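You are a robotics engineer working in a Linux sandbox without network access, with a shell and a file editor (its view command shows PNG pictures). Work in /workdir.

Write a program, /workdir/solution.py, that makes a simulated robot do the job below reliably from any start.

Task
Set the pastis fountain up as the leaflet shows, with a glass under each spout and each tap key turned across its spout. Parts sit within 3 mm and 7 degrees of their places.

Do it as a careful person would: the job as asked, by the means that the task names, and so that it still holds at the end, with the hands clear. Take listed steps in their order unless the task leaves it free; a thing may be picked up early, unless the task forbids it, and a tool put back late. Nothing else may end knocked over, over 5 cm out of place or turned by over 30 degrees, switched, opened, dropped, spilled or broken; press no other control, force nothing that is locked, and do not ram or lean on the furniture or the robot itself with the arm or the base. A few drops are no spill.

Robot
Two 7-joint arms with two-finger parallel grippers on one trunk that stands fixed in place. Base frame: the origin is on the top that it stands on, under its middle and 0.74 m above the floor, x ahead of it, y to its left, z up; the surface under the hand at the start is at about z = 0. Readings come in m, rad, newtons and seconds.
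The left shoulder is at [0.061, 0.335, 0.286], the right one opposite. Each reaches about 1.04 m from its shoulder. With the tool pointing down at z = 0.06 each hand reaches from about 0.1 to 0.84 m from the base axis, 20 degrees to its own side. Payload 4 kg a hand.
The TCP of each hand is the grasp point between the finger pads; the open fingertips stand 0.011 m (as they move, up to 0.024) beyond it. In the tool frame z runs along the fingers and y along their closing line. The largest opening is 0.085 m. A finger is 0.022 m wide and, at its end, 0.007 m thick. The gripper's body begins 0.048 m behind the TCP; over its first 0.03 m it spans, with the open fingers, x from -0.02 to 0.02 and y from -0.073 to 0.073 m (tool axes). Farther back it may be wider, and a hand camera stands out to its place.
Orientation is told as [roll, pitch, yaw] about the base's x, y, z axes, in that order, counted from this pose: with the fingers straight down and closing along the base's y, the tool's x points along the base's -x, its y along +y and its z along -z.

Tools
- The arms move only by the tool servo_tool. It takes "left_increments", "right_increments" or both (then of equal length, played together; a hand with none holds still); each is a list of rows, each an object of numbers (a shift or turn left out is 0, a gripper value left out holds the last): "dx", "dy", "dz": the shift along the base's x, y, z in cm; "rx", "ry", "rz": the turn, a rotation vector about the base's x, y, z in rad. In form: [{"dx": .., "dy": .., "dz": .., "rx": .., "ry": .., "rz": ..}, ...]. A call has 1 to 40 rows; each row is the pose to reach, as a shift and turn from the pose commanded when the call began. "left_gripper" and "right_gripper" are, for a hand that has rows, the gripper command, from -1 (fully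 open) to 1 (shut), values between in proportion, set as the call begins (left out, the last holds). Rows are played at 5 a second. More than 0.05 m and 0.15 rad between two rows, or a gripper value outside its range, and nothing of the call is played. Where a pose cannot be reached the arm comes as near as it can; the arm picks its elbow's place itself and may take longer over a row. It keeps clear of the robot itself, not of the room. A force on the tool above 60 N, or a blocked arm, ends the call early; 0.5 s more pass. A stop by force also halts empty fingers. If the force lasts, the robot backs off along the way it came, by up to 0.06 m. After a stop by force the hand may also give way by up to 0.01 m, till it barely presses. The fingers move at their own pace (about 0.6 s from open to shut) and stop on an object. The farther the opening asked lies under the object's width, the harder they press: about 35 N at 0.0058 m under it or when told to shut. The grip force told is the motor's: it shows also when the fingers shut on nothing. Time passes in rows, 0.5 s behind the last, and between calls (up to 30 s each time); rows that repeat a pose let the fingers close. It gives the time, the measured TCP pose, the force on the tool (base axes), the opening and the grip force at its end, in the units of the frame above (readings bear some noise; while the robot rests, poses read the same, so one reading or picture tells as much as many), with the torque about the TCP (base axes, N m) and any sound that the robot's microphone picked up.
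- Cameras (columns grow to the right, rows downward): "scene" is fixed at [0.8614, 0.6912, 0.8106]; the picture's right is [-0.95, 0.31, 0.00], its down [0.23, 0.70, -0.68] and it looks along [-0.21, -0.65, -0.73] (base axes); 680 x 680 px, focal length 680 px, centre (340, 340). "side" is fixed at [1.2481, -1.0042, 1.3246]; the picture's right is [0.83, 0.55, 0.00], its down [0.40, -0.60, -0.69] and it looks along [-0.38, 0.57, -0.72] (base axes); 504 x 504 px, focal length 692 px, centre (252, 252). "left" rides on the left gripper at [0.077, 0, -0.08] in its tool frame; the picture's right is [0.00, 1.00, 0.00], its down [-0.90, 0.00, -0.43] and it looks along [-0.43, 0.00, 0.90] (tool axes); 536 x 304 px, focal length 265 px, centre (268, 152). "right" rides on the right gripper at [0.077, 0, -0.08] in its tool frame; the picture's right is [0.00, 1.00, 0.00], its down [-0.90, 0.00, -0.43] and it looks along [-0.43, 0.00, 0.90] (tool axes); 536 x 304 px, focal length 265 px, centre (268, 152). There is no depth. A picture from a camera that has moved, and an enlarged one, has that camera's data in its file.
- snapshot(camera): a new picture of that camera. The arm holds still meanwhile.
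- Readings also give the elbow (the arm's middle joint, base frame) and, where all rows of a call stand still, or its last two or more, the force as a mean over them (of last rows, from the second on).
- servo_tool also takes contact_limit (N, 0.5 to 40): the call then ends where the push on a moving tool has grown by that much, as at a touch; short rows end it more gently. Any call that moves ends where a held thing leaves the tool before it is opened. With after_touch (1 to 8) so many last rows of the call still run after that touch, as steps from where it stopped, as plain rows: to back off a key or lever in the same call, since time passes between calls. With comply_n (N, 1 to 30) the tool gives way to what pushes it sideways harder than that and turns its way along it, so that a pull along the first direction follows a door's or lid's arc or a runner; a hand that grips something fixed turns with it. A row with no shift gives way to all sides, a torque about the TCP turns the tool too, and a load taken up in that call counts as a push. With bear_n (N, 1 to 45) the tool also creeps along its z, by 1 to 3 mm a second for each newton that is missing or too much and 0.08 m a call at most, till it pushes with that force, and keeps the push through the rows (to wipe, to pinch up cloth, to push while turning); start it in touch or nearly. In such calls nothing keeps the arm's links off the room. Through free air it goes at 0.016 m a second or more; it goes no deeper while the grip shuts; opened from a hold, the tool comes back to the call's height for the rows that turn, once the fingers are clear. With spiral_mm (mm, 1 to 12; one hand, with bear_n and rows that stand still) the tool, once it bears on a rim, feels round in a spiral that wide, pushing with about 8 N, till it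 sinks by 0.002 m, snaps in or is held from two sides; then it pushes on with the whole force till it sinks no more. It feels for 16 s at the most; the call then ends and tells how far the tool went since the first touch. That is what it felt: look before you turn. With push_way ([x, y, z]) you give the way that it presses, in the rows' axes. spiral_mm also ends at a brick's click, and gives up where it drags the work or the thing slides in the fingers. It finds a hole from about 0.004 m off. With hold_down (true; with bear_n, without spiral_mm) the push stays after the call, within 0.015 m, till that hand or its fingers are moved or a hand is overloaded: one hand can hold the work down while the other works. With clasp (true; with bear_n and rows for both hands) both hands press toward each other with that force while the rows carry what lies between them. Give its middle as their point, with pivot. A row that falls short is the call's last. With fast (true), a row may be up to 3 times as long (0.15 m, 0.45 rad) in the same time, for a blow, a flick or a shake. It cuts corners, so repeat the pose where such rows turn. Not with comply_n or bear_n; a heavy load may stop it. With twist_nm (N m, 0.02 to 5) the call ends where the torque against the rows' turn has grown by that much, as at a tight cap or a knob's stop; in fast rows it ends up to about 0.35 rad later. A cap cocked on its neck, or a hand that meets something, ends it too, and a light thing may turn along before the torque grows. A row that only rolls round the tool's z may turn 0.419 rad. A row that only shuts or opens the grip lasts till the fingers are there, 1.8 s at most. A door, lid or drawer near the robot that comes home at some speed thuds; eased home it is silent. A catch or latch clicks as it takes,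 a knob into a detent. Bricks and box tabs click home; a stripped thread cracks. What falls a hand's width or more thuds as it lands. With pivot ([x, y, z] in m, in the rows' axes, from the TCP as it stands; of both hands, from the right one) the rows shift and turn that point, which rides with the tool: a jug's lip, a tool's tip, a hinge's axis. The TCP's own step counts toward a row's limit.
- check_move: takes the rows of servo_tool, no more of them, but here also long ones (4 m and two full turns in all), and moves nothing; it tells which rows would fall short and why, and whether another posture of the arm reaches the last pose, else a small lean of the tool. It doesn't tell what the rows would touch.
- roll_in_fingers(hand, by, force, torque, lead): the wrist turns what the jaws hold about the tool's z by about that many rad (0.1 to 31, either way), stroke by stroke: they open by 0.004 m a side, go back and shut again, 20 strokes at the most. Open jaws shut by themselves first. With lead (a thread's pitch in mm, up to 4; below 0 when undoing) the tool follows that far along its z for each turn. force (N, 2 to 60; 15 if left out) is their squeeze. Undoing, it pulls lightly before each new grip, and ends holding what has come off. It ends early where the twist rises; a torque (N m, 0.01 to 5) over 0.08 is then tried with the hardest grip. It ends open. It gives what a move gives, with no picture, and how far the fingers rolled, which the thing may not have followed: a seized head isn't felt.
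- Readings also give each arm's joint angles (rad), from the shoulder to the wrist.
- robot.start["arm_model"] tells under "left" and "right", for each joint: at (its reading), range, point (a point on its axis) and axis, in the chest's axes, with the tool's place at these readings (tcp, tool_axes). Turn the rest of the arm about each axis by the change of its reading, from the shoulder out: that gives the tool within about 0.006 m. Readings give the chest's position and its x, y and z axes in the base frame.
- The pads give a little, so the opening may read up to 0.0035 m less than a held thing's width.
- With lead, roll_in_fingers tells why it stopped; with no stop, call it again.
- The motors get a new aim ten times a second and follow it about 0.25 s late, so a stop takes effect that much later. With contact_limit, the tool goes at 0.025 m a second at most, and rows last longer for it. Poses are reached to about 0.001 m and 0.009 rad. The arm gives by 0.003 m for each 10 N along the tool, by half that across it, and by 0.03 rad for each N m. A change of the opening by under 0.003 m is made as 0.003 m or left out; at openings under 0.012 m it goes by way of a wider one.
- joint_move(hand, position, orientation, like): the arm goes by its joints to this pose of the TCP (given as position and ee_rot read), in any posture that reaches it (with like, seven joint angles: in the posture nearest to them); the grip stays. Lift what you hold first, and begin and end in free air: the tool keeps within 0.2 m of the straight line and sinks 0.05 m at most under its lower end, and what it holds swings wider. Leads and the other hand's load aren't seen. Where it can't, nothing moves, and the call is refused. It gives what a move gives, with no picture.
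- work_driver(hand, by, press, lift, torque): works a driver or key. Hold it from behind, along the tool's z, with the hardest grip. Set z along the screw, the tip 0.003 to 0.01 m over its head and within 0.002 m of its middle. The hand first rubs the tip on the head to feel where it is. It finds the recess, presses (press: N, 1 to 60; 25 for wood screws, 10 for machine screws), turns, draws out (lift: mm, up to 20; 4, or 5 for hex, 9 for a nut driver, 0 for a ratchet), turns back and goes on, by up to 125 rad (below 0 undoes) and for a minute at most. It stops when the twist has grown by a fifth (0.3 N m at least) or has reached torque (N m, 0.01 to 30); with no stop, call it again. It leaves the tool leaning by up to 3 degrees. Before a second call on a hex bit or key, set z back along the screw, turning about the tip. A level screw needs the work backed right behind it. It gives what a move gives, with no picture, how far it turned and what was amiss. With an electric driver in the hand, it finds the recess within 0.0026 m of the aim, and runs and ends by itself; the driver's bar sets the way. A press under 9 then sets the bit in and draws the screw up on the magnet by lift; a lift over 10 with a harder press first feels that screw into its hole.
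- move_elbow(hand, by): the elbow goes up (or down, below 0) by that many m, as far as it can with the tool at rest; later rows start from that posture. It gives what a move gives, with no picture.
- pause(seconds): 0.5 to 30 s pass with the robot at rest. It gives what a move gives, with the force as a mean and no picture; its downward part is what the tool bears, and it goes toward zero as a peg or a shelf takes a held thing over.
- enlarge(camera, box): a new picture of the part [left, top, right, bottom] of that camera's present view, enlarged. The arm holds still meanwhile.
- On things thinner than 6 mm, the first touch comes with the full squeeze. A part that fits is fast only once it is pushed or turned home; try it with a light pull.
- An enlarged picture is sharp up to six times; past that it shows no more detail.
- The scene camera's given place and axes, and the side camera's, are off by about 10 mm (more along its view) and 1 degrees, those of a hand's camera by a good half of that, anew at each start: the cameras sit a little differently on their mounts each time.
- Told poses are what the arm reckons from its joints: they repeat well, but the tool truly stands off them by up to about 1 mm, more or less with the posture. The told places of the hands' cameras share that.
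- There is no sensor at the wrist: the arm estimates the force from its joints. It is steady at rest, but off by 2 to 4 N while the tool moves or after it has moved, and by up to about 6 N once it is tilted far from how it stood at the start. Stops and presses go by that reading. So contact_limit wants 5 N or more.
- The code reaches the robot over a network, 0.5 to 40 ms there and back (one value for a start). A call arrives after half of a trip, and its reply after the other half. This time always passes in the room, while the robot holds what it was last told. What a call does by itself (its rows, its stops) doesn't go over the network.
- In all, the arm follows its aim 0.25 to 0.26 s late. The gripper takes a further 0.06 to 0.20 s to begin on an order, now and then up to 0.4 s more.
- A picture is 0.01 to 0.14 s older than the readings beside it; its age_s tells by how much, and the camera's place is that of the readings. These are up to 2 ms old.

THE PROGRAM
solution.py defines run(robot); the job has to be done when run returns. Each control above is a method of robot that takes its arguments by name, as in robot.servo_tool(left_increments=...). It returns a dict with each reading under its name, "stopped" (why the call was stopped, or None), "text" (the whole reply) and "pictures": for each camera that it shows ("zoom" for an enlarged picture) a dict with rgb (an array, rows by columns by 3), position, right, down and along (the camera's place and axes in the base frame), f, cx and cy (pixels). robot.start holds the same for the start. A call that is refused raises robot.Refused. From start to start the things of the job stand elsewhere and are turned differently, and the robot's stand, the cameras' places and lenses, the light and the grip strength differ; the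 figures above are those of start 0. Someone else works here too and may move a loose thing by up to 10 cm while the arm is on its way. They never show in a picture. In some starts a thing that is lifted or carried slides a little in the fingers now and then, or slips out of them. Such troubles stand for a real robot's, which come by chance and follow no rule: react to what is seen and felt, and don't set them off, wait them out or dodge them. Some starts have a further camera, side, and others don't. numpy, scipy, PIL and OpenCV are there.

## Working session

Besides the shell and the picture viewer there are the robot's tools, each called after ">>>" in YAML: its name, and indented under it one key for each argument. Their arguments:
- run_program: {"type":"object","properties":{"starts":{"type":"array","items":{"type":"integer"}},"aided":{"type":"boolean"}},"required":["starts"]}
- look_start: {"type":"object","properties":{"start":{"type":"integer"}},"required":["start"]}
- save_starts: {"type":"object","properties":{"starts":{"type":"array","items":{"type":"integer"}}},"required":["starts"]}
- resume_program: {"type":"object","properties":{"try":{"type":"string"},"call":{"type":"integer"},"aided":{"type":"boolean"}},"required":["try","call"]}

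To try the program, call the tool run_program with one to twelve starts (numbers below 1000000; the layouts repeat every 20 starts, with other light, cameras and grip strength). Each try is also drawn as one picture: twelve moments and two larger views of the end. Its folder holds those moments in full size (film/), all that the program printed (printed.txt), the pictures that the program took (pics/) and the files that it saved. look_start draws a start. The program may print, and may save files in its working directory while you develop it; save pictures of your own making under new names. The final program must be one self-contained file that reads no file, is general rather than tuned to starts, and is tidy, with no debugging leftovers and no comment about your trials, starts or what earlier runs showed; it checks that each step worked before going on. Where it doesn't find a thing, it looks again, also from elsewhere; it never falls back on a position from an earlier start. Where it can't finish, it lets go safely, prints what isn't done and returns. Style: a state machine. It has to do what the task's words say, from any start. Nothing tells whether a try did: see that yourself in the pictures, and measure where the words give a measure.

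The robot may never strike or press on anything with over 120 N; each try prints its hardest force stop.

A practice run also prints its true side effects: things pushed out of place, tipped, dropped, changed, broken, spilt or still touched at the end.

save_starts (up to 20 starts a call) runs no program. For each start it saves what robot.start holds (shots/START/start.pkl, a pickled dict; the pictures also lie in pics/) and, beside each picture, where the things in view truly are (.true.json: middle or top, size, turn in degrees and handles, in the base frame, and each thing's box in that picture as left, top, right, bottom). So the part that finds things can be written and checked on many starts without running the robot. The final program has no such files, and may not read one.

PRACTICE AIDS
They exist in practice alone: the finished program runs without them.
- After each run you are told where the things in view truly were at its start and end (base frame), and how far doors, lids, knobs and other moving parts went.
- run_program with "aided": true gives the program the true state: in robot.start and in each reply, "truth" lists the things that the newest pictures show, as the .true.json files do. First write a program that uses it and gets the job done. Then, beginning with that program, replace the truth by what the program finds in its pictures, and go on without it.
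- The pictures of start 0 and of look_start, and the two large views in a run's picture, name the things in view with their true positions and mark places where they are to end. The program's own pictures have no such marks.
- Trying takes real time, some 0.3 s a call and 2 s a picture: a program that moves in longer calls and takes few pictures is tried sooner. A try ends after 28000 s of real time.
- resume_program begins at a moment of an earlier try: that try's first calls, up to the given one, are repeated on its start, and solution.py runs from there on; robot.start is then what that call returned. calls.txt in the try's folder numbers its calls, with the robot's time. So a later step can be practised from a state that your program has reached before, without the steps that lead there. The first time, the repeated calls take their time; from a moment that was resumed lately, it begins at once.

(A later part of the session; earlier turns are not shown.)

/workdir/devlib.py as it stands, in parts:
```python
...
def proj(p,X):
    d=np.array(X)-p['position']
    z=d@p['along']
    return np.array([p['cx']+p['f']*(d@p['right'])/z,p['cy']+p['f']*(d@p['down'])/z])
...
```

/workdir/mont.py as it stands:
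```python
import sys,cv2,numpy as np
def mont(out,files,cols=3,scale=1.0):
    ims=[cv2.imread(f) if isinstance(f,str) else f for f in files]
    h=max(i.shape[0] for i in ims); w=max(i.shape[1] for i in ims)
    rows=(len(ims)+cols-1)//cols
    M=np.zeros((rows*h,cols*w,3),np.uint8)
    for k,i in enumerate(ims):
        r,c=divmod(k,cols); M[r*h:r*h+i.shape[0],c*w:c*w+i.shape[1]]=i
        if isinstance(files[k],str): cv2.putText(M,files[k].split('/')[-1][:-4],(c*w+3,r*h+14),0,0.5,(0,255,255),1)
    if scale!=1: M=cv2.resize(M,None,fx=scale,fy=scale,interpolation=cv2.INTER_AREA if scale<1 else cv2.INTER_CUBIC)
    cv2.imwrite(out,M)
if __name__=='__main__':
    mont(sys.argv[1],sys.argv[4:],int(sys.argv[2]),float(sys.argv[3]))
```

>>> run_program:
  starts: [0]
  aided: true

```text
start 0: the program ran to its end; ended at 76 s after 90 calls; force stops 0; side effects: none; picture: runs/003_start0/film.png
truly, at the start (base frame, m): fountain foot middle [0.583, 0.046, 0.021], turned 81.0 degrees; fountain stem middle [0.698, -0.144, 0.063], turned 90.0 degrees; pastis glass middle [0.507, 0.435, 0.049], turned 86.0 degrees; pastis glass middle [0.698, -0.322, 0.049], turned 90.0 degrees; pastis glass middle [0.698, -0.232, 0.049], turned 90.0 degrees; pastis glass middle [0.596, 0.429, 0.049], turned 86.0 degrees; tap crown middle [0.555, -0.182, 0.035], turned 90.0 degrees; tap key middle [0.716, 0.425, 0.033], turned 86.0 degrees; tap key middle [0.615, -0.317, 0.033], turned 90.0 degrees; tap key middle [0.555, -0.317, 0.033], turned 90.0 degrees; tap key middle [0.682, 0.367, 0.033], turned 86.0 degrees; red seal middle [0.485, -0.307, 0.025], turned 90.0 degrees; glass globe middle [0.522, 0.299, 0.067], turned 86.0 degrees; ice strainer middle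 [0.631, 0.256, 0.033], turned 86.0 degrees; fountain lid middle [0.712, 0.294, 0.03], turned 86.0 degrees; fountain leaflet middle [0.302, -0.111, 0.133], turned 91.0 degrees
truly, at the end (base frame, m): fountain foot middle [0.583, 0.046, 0.021], turned 81.0 degrees; fountain stem middle [0.698, -0.144, 0.063], turned 90.0 degrees; pastis glass middle [0.507, 0.435, 0.049], turned 86.0 degrees; pastis glass middle [0.698, -0.322, 0.049], turned 90.0 degrees; pastis glass middle [0.698, -0.232, 0.049], turned 90.0 degrees; pastis glass middle [0.596, 0.429, 0.049], turned 86.0 degrees; tap crown middle [0.555, -0.182, 0.035], turned 90.0 degrees; tap key middle [0.716, 0.425, 0.033], turned 86.0 degrees; tap key middle [0.615, -0.317, 0.033], turned 90.0 degrees; tap key middle [0.555, -0.317, 0.033], turned 90.0 degrees; tap key middle [0.682, 0.367, 0.033], turned 86.0 degrees; red seal middle [0.485, -0.307, 0.025], turned 90.0 degrees; glass globe middle [0.522, 0.299, 0.067], turned 86.0 degrees; ice strainer middle [0.631, 0.256, 0.033], turned 86.0 degrees; fountain lid middle [0.712, 0.294, 0.03], turned 86.0 degrees; dark fountain parts board middle [0.605, 0.338, 0.015], turned 86.0 degrees
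229, 0.476, 1.328, 2.265]
   | taken
   | 1.49 times; it has an f, cx and cy of its own
zoom foot [167.  50. 371. 254.] (304, 536, 3) 395.0 266.5 152.0
   | left joints allow a turn about the tool's z of: [0.873, -6.283]
footpeg t 63.3 left [0.5868, 0.047, 0.1039] [0.0, -0.003, 0.004] F [1.0, 0.6, -1.2] T [0.07, 0.03, 0.02] w 0.0853 0.1 q [0.199, 0.958, -0.646, 1.178, 0.564, 1.175, 2.293]
   | taken
   | 3.23 times; it has an f, cx and cy of its own
zoom footpeg [222. 104. 316. 198.] (304, 536, 3) 857.2 264.8 155.2
   | left joints allow a turn about the tool's z of: [0.873, -6.109]
   | left joints allow a turn about the tool's z of: [1.047, -6.283]
globe t 67.1 left [0.4911, 0.2993, 0.2116] [0.002, 0.002, -0.007] F [1.0, -0.5, -2.0] T [0.42, 0.02, 0.11] w 0.0853 0.1 q [-0.48, 0.522, -0.827, 1.676, 0.419, 1.133, 2.686]
   | taken
   | 1.90 times; it has an f, cx and cy of its own
zoom globe [189.  72. 349. 232.] (304, 536, 3) 503.6 266.1 152.0
   | left joints allow a turn about the tool's z of: [0.698, -6.283]
strainer t 68.9 left [0.5873, 0.2557, 0.2056] [0.002, 0.0, 0.002] F [0.6, 1.4, -0.9] T [-0.01, 0.0, -0.04] w 0.0853 0.1 q [-0.255, 0.73, -0.75, 1.321, 0.496, 1.281, 2.634]
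   | taken
   | 4.00 times; it has an f, cx and cy of its own
zoom strainer [231. 113. 307. 189.] (304, 536, 3) 1060.3 264.0 156.0
   | left joints allow a turn about the tool's z of: [0.349, -6.283]
lid t 70.7 left [0.6814, 0.2939, 0.1754] [0.002, -0.004, 0.002] F [1.5, -0.9, -1.2] T [0.39, 0.19, -0.1] w 0.0853 0.0 q [-0.204, 0.948, -0.693, 0.949, 0.557, 1.4, 2.789]
   | taken
   | 3.53 times; it has an f, cx and cy of its own
zoom lid [226. 108. 312. 194.] (304, 536, 3) 937.0 264.5 155.5
   | left joints allow a turn about the tool's z of: [0.349, -6.283]
   | left joints allow a turn about the tool's z of: [0.698, -6.283]
glass t 74.2 left [0.48, 0.4355, 0.1849] [0.002, -0.004, 0.002] F [0.7, -1.3, -2.3] T [0.64, 0.03, -0.09] w 0.0853 0.1 q [-0.845, 0.597, -0.92, 1.723, 0.531, 1.087, 2.894]
   | taken
   | 2.74 times; it has an f, cx and cy of its own
zoom glass [213.  96. 324. 207.] (304, 536, 3) 725.9 266.6 153.4
   | left joints allow a turn about the tool's z of: [0.524, -6.283]
glass t 75.8 left [0.5701, 0.4288, 0.1861] [-0.002, 0.007, 0.002] F [1.8, 0.0, -2.1] T [0.21, 0.25, -0.05] w 0.0853 0.2 q [-0.648, 0.761, -0.85, 1.398, 0.578, 1.248, 2.89]
   | taken
   | 2.74 times; it has an f, cx and cy of its own
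zoom glass [214.  96. 325. 207.] (304, 536, 3) 725.9 263.9 153.4
```

```bash
cd /workdir; ls runs/003_start0; grep -v "^   |" runs/003_start0/printed.txt | cut -c1-220; grep "^   |" runs/003_start0/printed.txt | grep -v -E "taken|times|allow"; P=runs/003_start0/pics; python3 mont.py tmp/a.png 4 0.95 $(ls $P/*zoom.png)
```

```text
calls.txt
film
film.png
log.pkl
pics
printed.txt
solution.py
foot t 5.7 right [0.5302, 0.0455, 0.2116] [0.0, 0.0, 0.0] F [-0.1, -1.2, 0.5] T [0.31, -0.01, 0.09] w 0.0853 0.0 q [0.288, 0.991, -1.094, 0.983, 0.838, 1.555, 2.023]
zoom foot [ 89.  51. 447. 254.] (304, 536, 3) 396.9 268.0 151.3
foot t 8.1 right [0.5471, 0.084, 0.2118] [0.0, 0.002, -0.798] F [0.0, 1.2, -0.4] T [-0.05, 0.06, 0.36] w 0.0853 0.0 q [0.435, 1.025, -0.932, 0.759, 0.756, 1.597, 1.323]
zoom foot [165.  51. 369. 254.] (304, 536, 3) 396.9 269.5 151.3
foot t 10.5 right [0.5844, 0.0978, 0.2111] [-0.003, -0.002, -1.604] F [-1.6, 0.0, -0.1] T [-0.04, -0.28, 0.16] w 0.0853 0.1 q [0.548, 1.119, -0.801, 0.429, 0.709, 1.71, 0.682]
zoom foot [167.  50. 371. 254.] (304, 536, 3) 395.0 266.5 152.0
foot t 12.9 right [0.6212, 0.0812, 0.2122] [0.002, 0.002, -2.393] F [-2.7, -0.3, 0.1] T [0.17, -0.27, 0.07] w 0.0853 0.0 q [0.607, 1.222, -0.684, 0.101, 0.665, 1.838, 0.075]
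zoom foot [166.  51. 369. 254.] (304, 536, 3) 396.9 268.7 151.3
foot t 15.1 right [0.6353, 0.0483, 0.2112] [0.002, 0.0, -3.105] F [-0.5, 1.2, 0.9] T [-0.14, -0.12, 0.14] w 0.0853 0.0 q [0.511, 1.161, -0.648, 0.265, 0.6, 1.766, -0.637]
zoom foot [166.  50. 370. 254.] (304, 536, 3) 395.0 268.0 152.0
foot t 18.4 right [0.5851, 0.0987, 0.2119] [-0.005, -0.004, -1.601] F [-0.4, -0.3, 1.1] T [0.28, -0.01, 0.29] w 0.0853 0.0 q [0.559, 1.127, -0.799, 0.401, 0.712, 1.726, 0.696]
zoom foot [166.  50. 370. 254.] (304, 536, 3) 395.0 268.0 152.0
foot t 22.0 right [0.5306, 0.0457, 0.2113] [0.004, -0.002, 0.0] F [0.9, 1.1, 0.4] T [-0.05, 0.09, 0.22] w 0.0853 0.1 q [0.283, 0.995, -1.108, 0.988, 0.85, 1.555, 2.016]
zoom foot [166.  50. 369. 254.] (304, 536, 3) 395.0 268.7 152.0
footpeg t 23.8 right [0.5871, 0.0459, 0.1043] [-0.002, 0.005, -0.002] F [-2.3, -0.1, 0.3] T [0.08, -0.25, 0.33] w 0.0853 0.1 q [0.3, 1.178, -1.018, 0.89, 0.915, 1.436, 2.108]
zoom footpeg [221. 106. 314. 200.] (304, 536, 3) 857.2 269.6 148.8
stem t 27.3 right [0.6713, -0.1433, 0.1988] [0.0, 0.003, 0.0] F [-0.7, -0.3, 0.3] T [0.11, -0.11, 0.18] w 0.0853 0.0 q [-0.003, 1.075, -1.07, 0.78, 0.88, 1.614, 2.48]
zoom stem [200.  87. 333. 220.] (304, 536, 3) 605.9 271.4 148.6
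crown t 29.2 right [0.528, -0.1822, 0.1713] [0.0, 0.002, 0.0] F [0.4, 0.0, 0.2] T [0.01, 0.15, 0.14] w 0.0853 0.0 q [-0.314, 0.885, -1.197, 1.531, 0.84, 1.312, 2.161]
zoom crown [185.  71. 351. 236.] (304, 536, 3) 488.4 268.0 149.2
seal t 31.6 right [0.4668, -0.2885, 0.1622] [0.0, -0.004, -0.797] F [-1.4, 0.3, 0.5] T [0.11, -0.25, 0.16] w 0.0853 0.1 q [-0.602, 0.679, -1.107, 1.831, 0.696, 1.079, 1.574]
zoom seal [235. 118. 301. 184.] (304, 536, 3) 1220.9 268.0 156.6
key t 34.0 right [0.6059, -0.3166, 0.1324] [-0.002, -0.003, -0.002] F [-0.4, 1.2, -0.6] T [-0.24, -0.1, 0.24] w 0.0853 0.0 q [-0.499, 1.012, -1.138, 1.372, 0.92, 1.323, 2.478]
zoom key [228. 113. 308. 193.] (304, 536, 3) 1007.2 268.0 148.2
key t 35.4 right [0.5459, -0.3166, 0.1337] [0.0, 0.004, -0.002] F [0.1, 1.4, 0.1] T [0.09, 0.05, 0.05] w 0.0853 0.0 q [-0.597, 0.942, -1.189, 1.597, 0.909, 1.25, 2.377]
zoom key [228. 113. 307. 192.] (304, 536, 3) 1020.0 269.9 150.1
glass t 38.5 right [0.6717, -0.322, 0.1847] [0.0, 0.004, -0.002] F [-2.5, -0.4, -0.8] T [0.16, -0.44, 0.14] w 0.0853 0.1 q [-0.37, 1.056, -1.133, 0.974, 0.908, 1.546, 2.663]
zoom glass [213.  98. 324. 209.] (304, 536, 3) 725.9 266.6 147.9
glass t 40.1 right [0.6718, -0.2321, 0.1862] [0.0, 0.004, 0.005] F [-1.5, -0.2, 0.7] T [0.11, -0.22, 0.19] w 0.0853 0.2 q [-0.206, 1.066, -1.126, 0.929, 0.909, 1.562, 2.546]
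zoom glass [213.  97. 323. 208.] (304, 536, 3) 725.9 268.0 150.6
foot t 45.2 left [0.5305, 0.0456, 0.2116] [0.0, 0.0, -0.002] F [0.5, -0.1, -0.8] T [0.26, 0.12, -0.01] w 0.0853 0.1 q [0.18, 0.754, -0.728, 1.237, 0.489, 1.325, 2.258]
zoom foot [ 90.  50. 449. 254.] (304, 536, 3) 395.0 265.8 152.0
foot t 47.5 left [0.5462, 0.0087, 0.2114] [0.001, 0.002, 0.805] F [0.5, -0.3, -0.7] T [0.38, 0.1, 0.16] w 0.0853 0.0 q [0.344, 0.785, -0.522, 1.086, 0.367, 1.358, 1.525]
zoom foot [167.  51. 371. 255.] (304, 536, 3) 395.0 266.5 150.5
foot t 49.9 left [0.5852, -0.0066, 0.2118] [0.005, 0.0, 1.595] F [0.7, 1.1, -0.8] T [-0.08, 0.08, 0.13] w 0.0853 0.2 q [0.443, 0.867, -0.332, 0.862, 0.25, 1.449, 0.853]
zoom foot [167.  52. 371. 255.] (304, 536, 3) 396.9 266.5 149.8
foot t 52.3 left [0.6213, 0.0108, 0.2116] [-0.002, -0.005, 2.4] F [1.3, -1.1, -0.8] T [0.45, 0.23, -0.09] w 0.0853 0.1 q [0.466, 0.923, -0.162, 0.717, 0.133, 1.513, 0.171]
zoom foot [166.  51. 370. 254.] (304, 536, 3) 396.9 268.0 151.3
foot t 54.5 left [0.6356, 0.0442, 0.2114] [-0.002, -0.002, 3.103] F [0.7, -0.6, -0.9] T [0.23, -0.04, 0.1] w 0.0853 0.0 q [0.449, 0.902, -0.031, 0.749, 0.026, 1.492, -0.431]
zoom foot [166.  51. 369. 255.] (304, 536, 3) 395.0 268.7 150.5
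foot t 57.9 left [0.5839, -0.0065, 0.2121] [-0.002, 0.002, 1.599] F [0.9, 0.5, -1.1] T [0.32, 0.26, -0.11] w 0.0853 0.1 q [0.443, 0.857, -0.33, 0.883, 0.25, 1.431, 0.845]
zoom foot [167.  52. 371. 255.] (304, 536, 3) 396.9 266.5 149.8
foot t 61.5 left [0.531, 0.0457, 0.2117] [0.0, 0.007, 0.002] F [1.6, -0.5, -1.4] T [0.17, 0.24, 0.07] w 0.0853 0.1 q [0.185, 0.756, -0.714, 1.229, 0.476, 1.328, 2.265]
zoom foot [167.  50. 371. 254.] (304, 536, 3) 395.0 266.5 152.0
footpeg t 63.3 left [0.5868, 0.047, 0.1039] [0.0, -0.003, 0.004] F [1.0, 0.6, -1.2] T [0.07, 0.03, 0.02] w 0.0853 0.1 q [0.199, 0.958, -0.646, 1.178, 0.564, 1.175, 2.293]
zoom footpeg [222. 104. 316. 198.] (304, 536, 3) 857.2 264.8 155.2
globe t 67.1 left [0.4911, 0.2993, 0.2116] [0.002, 0.002, -0.007] F [1.0, -0.5, -2.0] T [0.42, 0.02, 0.11] w 0.0853 0.1 q [-0.48, 0.522, -0.827, 1.676, 0.419, 1.133, 2.686]
zoom globe [189.  72. 349. 232.] (304, 536, 3) 503.6 266.1 152.0
strainer t 68.9 left [0.5873, 0.2557, 0.2056] [0.002, 0.0, 0.002] F [0.6, 1.4, -0.9] T [-0.01, 0.0, -0.04] w 0.0853 0.1 q [-0.255, 0.73, -0.75, 1.321, 0.496, 1.281, 2.634]
zoom strainer [231. 113. 307. 189.] (304, 536, 3) 1060.3 264.0 156.0
lid t 70.7 left [0.6814, 0.2939, 0.1754] [0.002, -0.004, 0.002] F [1.5, -0.9, -1.2] T [0.39, 0.19, -0.1] w 0.0853 0.0 q [-0.204, 0.948, -0.693, 0.949, 0.557, 1.4, 2.789]
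zoom lid [226. 108. 312. 194.] (304, 536, 3) 937.0 264.5 155.5
glass t 74.2 left [0.48, 0.4355, 0.1849] [0.002, -0.004, 0.002] F [0.7, -1.3, -2.3] T [0.64, 0.03, -0.09] w 0.0853 0.1 q [-0.845, 0.597, -0.92, 1.723, 0.531, 1.087, 2.894]
zoom glass [213.  96. 324. 207.] (304, 536, 3) 725.9 266.6 153.4
glass t 75.8 left [0.5701, 0.4288, 0.1861] [-0.002, 0.007, 0.002] F [1.8, 0.0, -2.1] T [0.21, 0.25, -0.05] w 0.0853 0.2 q [-0.648, 0.761, -0.85, 1.398, 0.578, 1.248, 2.89]
zoom glass [214.  96. 325. 207.] (304, 536, 3) 725.9 263.9 153.4
```

View /workdir/tmp/a.png

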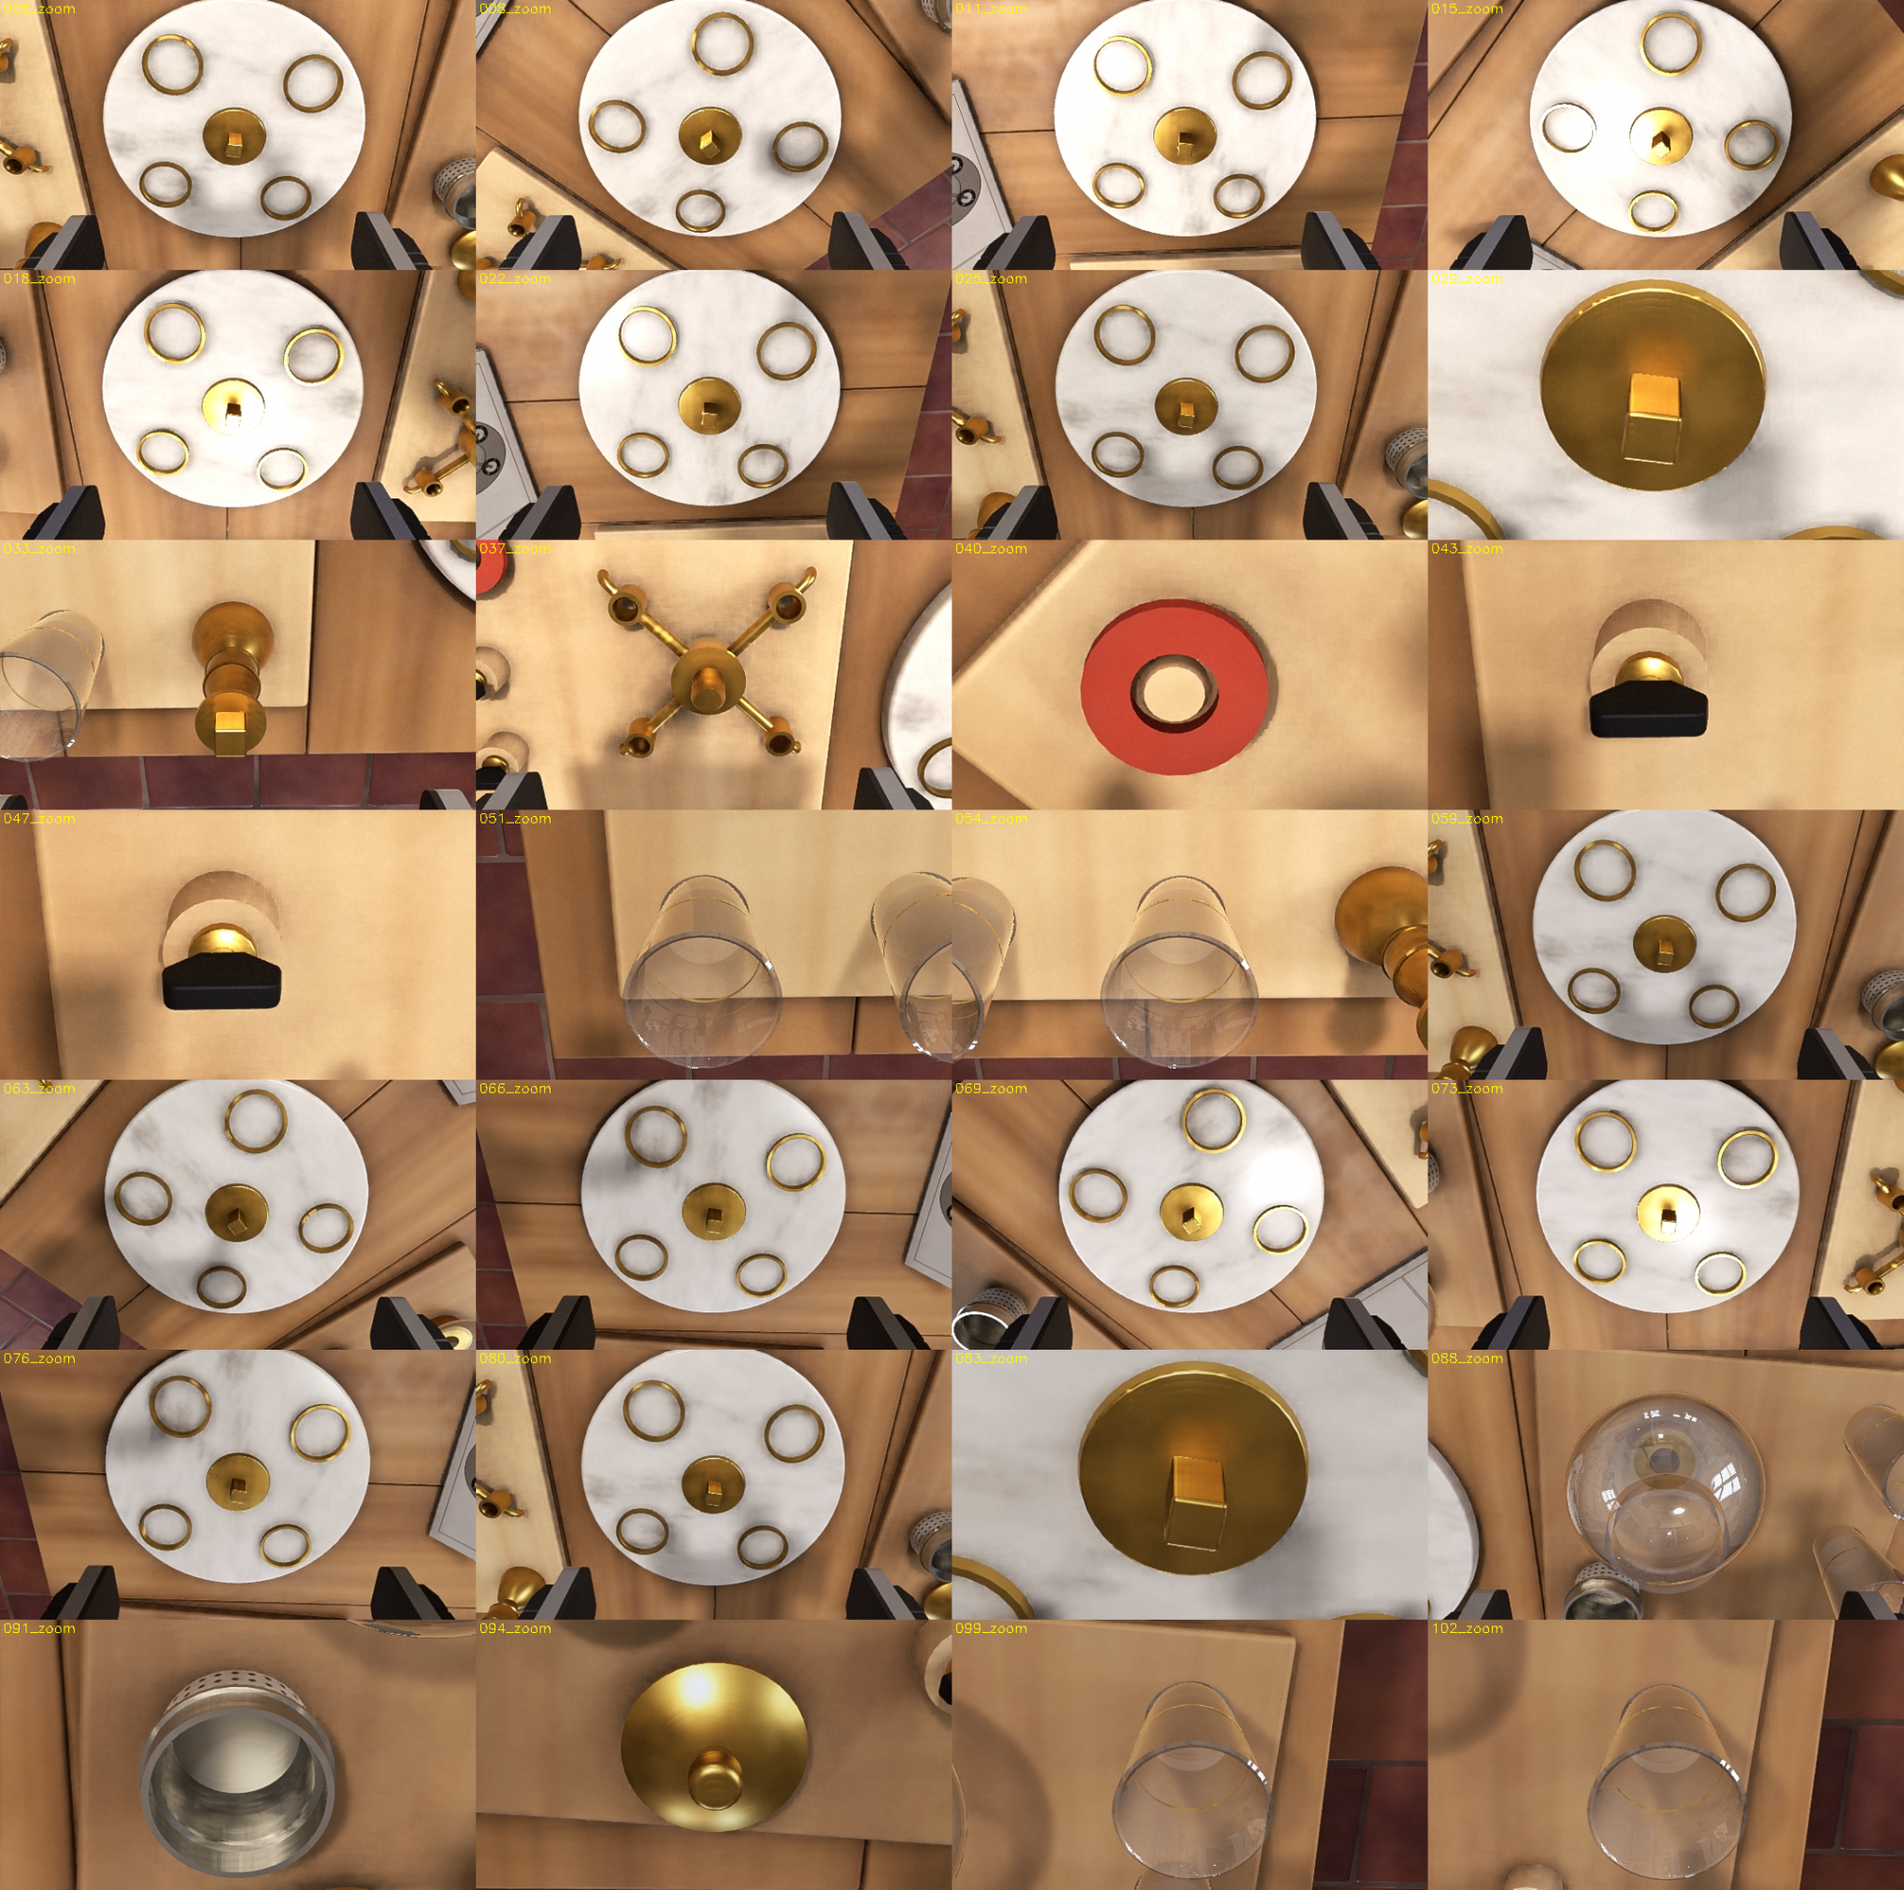

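```bash
cd /workdir; P=runs/003_start0/pics; python3 mont.py tmp/a.png 2 1.9 $P/{005,029,033,037,091,088}_zoom.png
```

```text
(no output)
```

View /workdir/tmp/a.png

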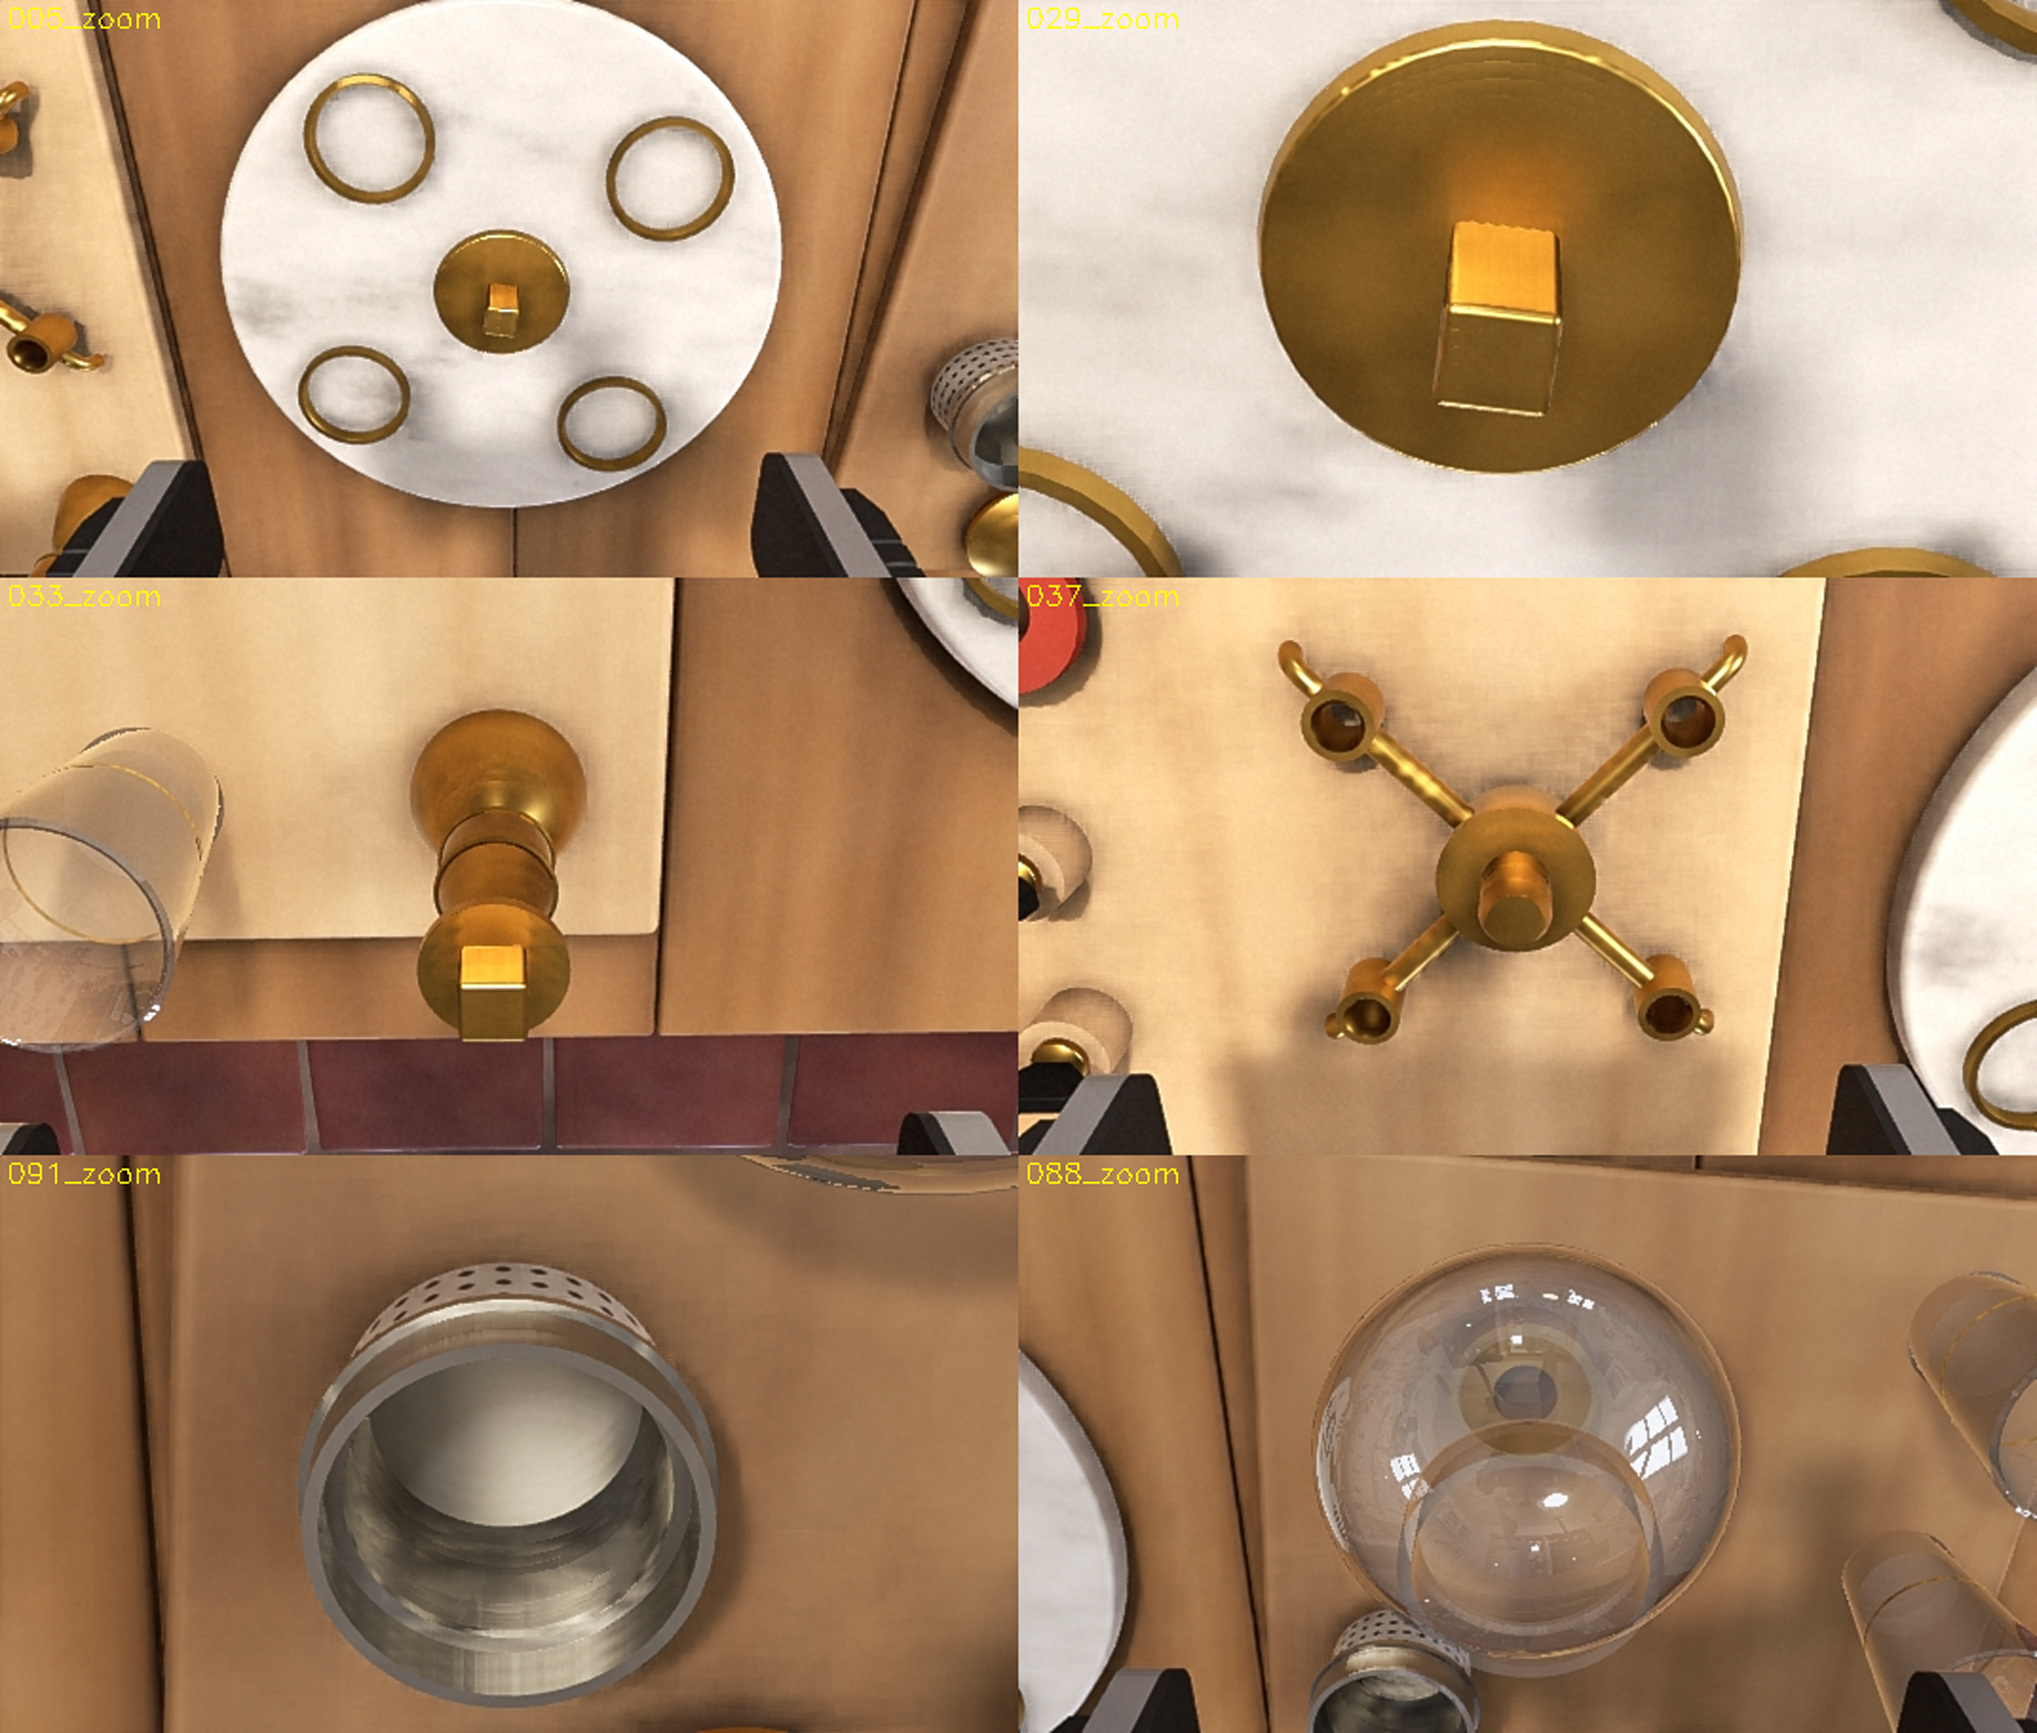

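```bash
cd /workdir; cat > rect.py <<'EOF'
import numpy as np,cv2,json
def load(f):
    j=json.load(open(f+'.json')); p={k:np.array(v) if isinstance(v,list) else v for k,v in j.items()}; p['rgb']=cv2.imread(f+'.png')[...,::-1]; return p
def projn(p,X):
    d=X-p['position']; z=d@p['along']
    return np.stack([p['cx']+p['f']*(d@p['right'])/z,p['cy']+p['f']*(d@p['down'])/z],-1)
def rectify(p,base,rmax,z0,z1,ppm=8,grid=5):
    v=base-p['position']; t=np.array([v[1],-v[0],0]); t/=np.linalg.norm(t)
    r=np.arange(-rmax*ppm,rmax*ppm+1)/ppm; z=np.arange(z1*ppm,z0*ppm-1,-1)/ppm
    X=base+r[None,:,None]*t/1000+z[:,None,None]*np.array([0,0,1e-3])
    u=(projn(p,X)-0.5).astype(np.float32)
    im=cv2.remap(np.ascontiguousarray(p['rgb'][...,::-1]),u[...,0],u[...,1],cv2.INTER_CUBIC)
    ov=im.copy()
    for a in range(-rmax,rmax+1):
        if a%grid==0:
            cv2.line(ov,((a+rmax)*ppm,0),((a+rmax)*ppm,im.shape[0]),(255,0,0) if a else (0,0,255),1)
    for a in range(z0,z1+1):
        if a%grid==0: cv2.line(ov,(0,(z1-a)*ppm),(im.shape[1],(z1-a)*ppm),(255,0,0) if a else (0,0,255),1)
    im=cv2.addWeighted(im,0.7,ov,0.3,0)
    for a in range(-rmax,rmax+1):
        if a%10==0: cv2.putText(im,str(a),((a+rmax)*ppm-8,12),0,0.4,(0,100,0),1)
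    for a in range(z0,z1+1):
        if a%grid==0: cv2.putText(im,str(a),(0,(z1-a)*ppm+4),0,0.4,(0,100,0),1)
    return im
EOF
cat > tmp/r1.py <<'EOF'
import sys; sys.path.insert(0,'.')
from rect import *; from mont import mont
P='runs/002_start11/pics/0%d_zoom'
# point on the axis picked in the picture: (file, u, v, z of it)
def axis(p,u,v,z):
    d=p['along']+p['right']*(u-p['cx'])/p['f']+p['down']*(v-p['cy'])/p['f']
    return p['position']+d*(z-p['position'][2])/d[2]
ims=[]
for n,u,v,z,zb,rm,z0,z1 in [(10,284,259,.042,0,35,-5,50),(11,885-612,165,.114,.012,30,-15,110),(12,1507-1224,253,.058,.012,45,-15,55),(14,910-612,882-612,.051,.012,25,-15,50),(16,296,1487-1224,.053,.012,35,-15,60),(17,906-612,1503-1224,.047,.012,35,-15,50)]:
    p=load(P%n); a=axis(p,u/0.9,v/0.9,z); print(a); a[2]=zb
    ims.append(rectify(p,a,rm,z0,z1))
mont('tmp/a.png',ims,3)
ims=[]
for n,u,v,z,zb,rm,z0,z1 in [(15,1547-1224,762-612,.122,.012,60,-15,130),(18,1550-1224,1430-1224,.086,.012,35,-15,95),(13,286,925-612,.027,.012,30,-10,30)]:
    p=load(P%n); a=axis(p,u/0.9,v/0.9,z); print(a); a[2]=zb
    ims.append(rectify(p,a,rm,z0,z1,ppm=6))
mont('tmp/b.png',ims,3)
EOF
python3 tmp/r1.py
```

```text
[0.57945225 0.0319313  0.042     ]
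[ 0.70622375 -0.14519392  0.114     ]
[ 0.56464756 -0.18340753  0.058     ]
[0.67449358 0.36758029 0.051     ]
[0.63799441 0.2510584  0.053     ]
[0.71512441 0.30024389 0.047     ]
[0.5263579  0.28047774 0.122     ]
[0.5826458 0.4185682 0.086    ]
[ 0.49380007 -0.30998128  0.027     ]
```

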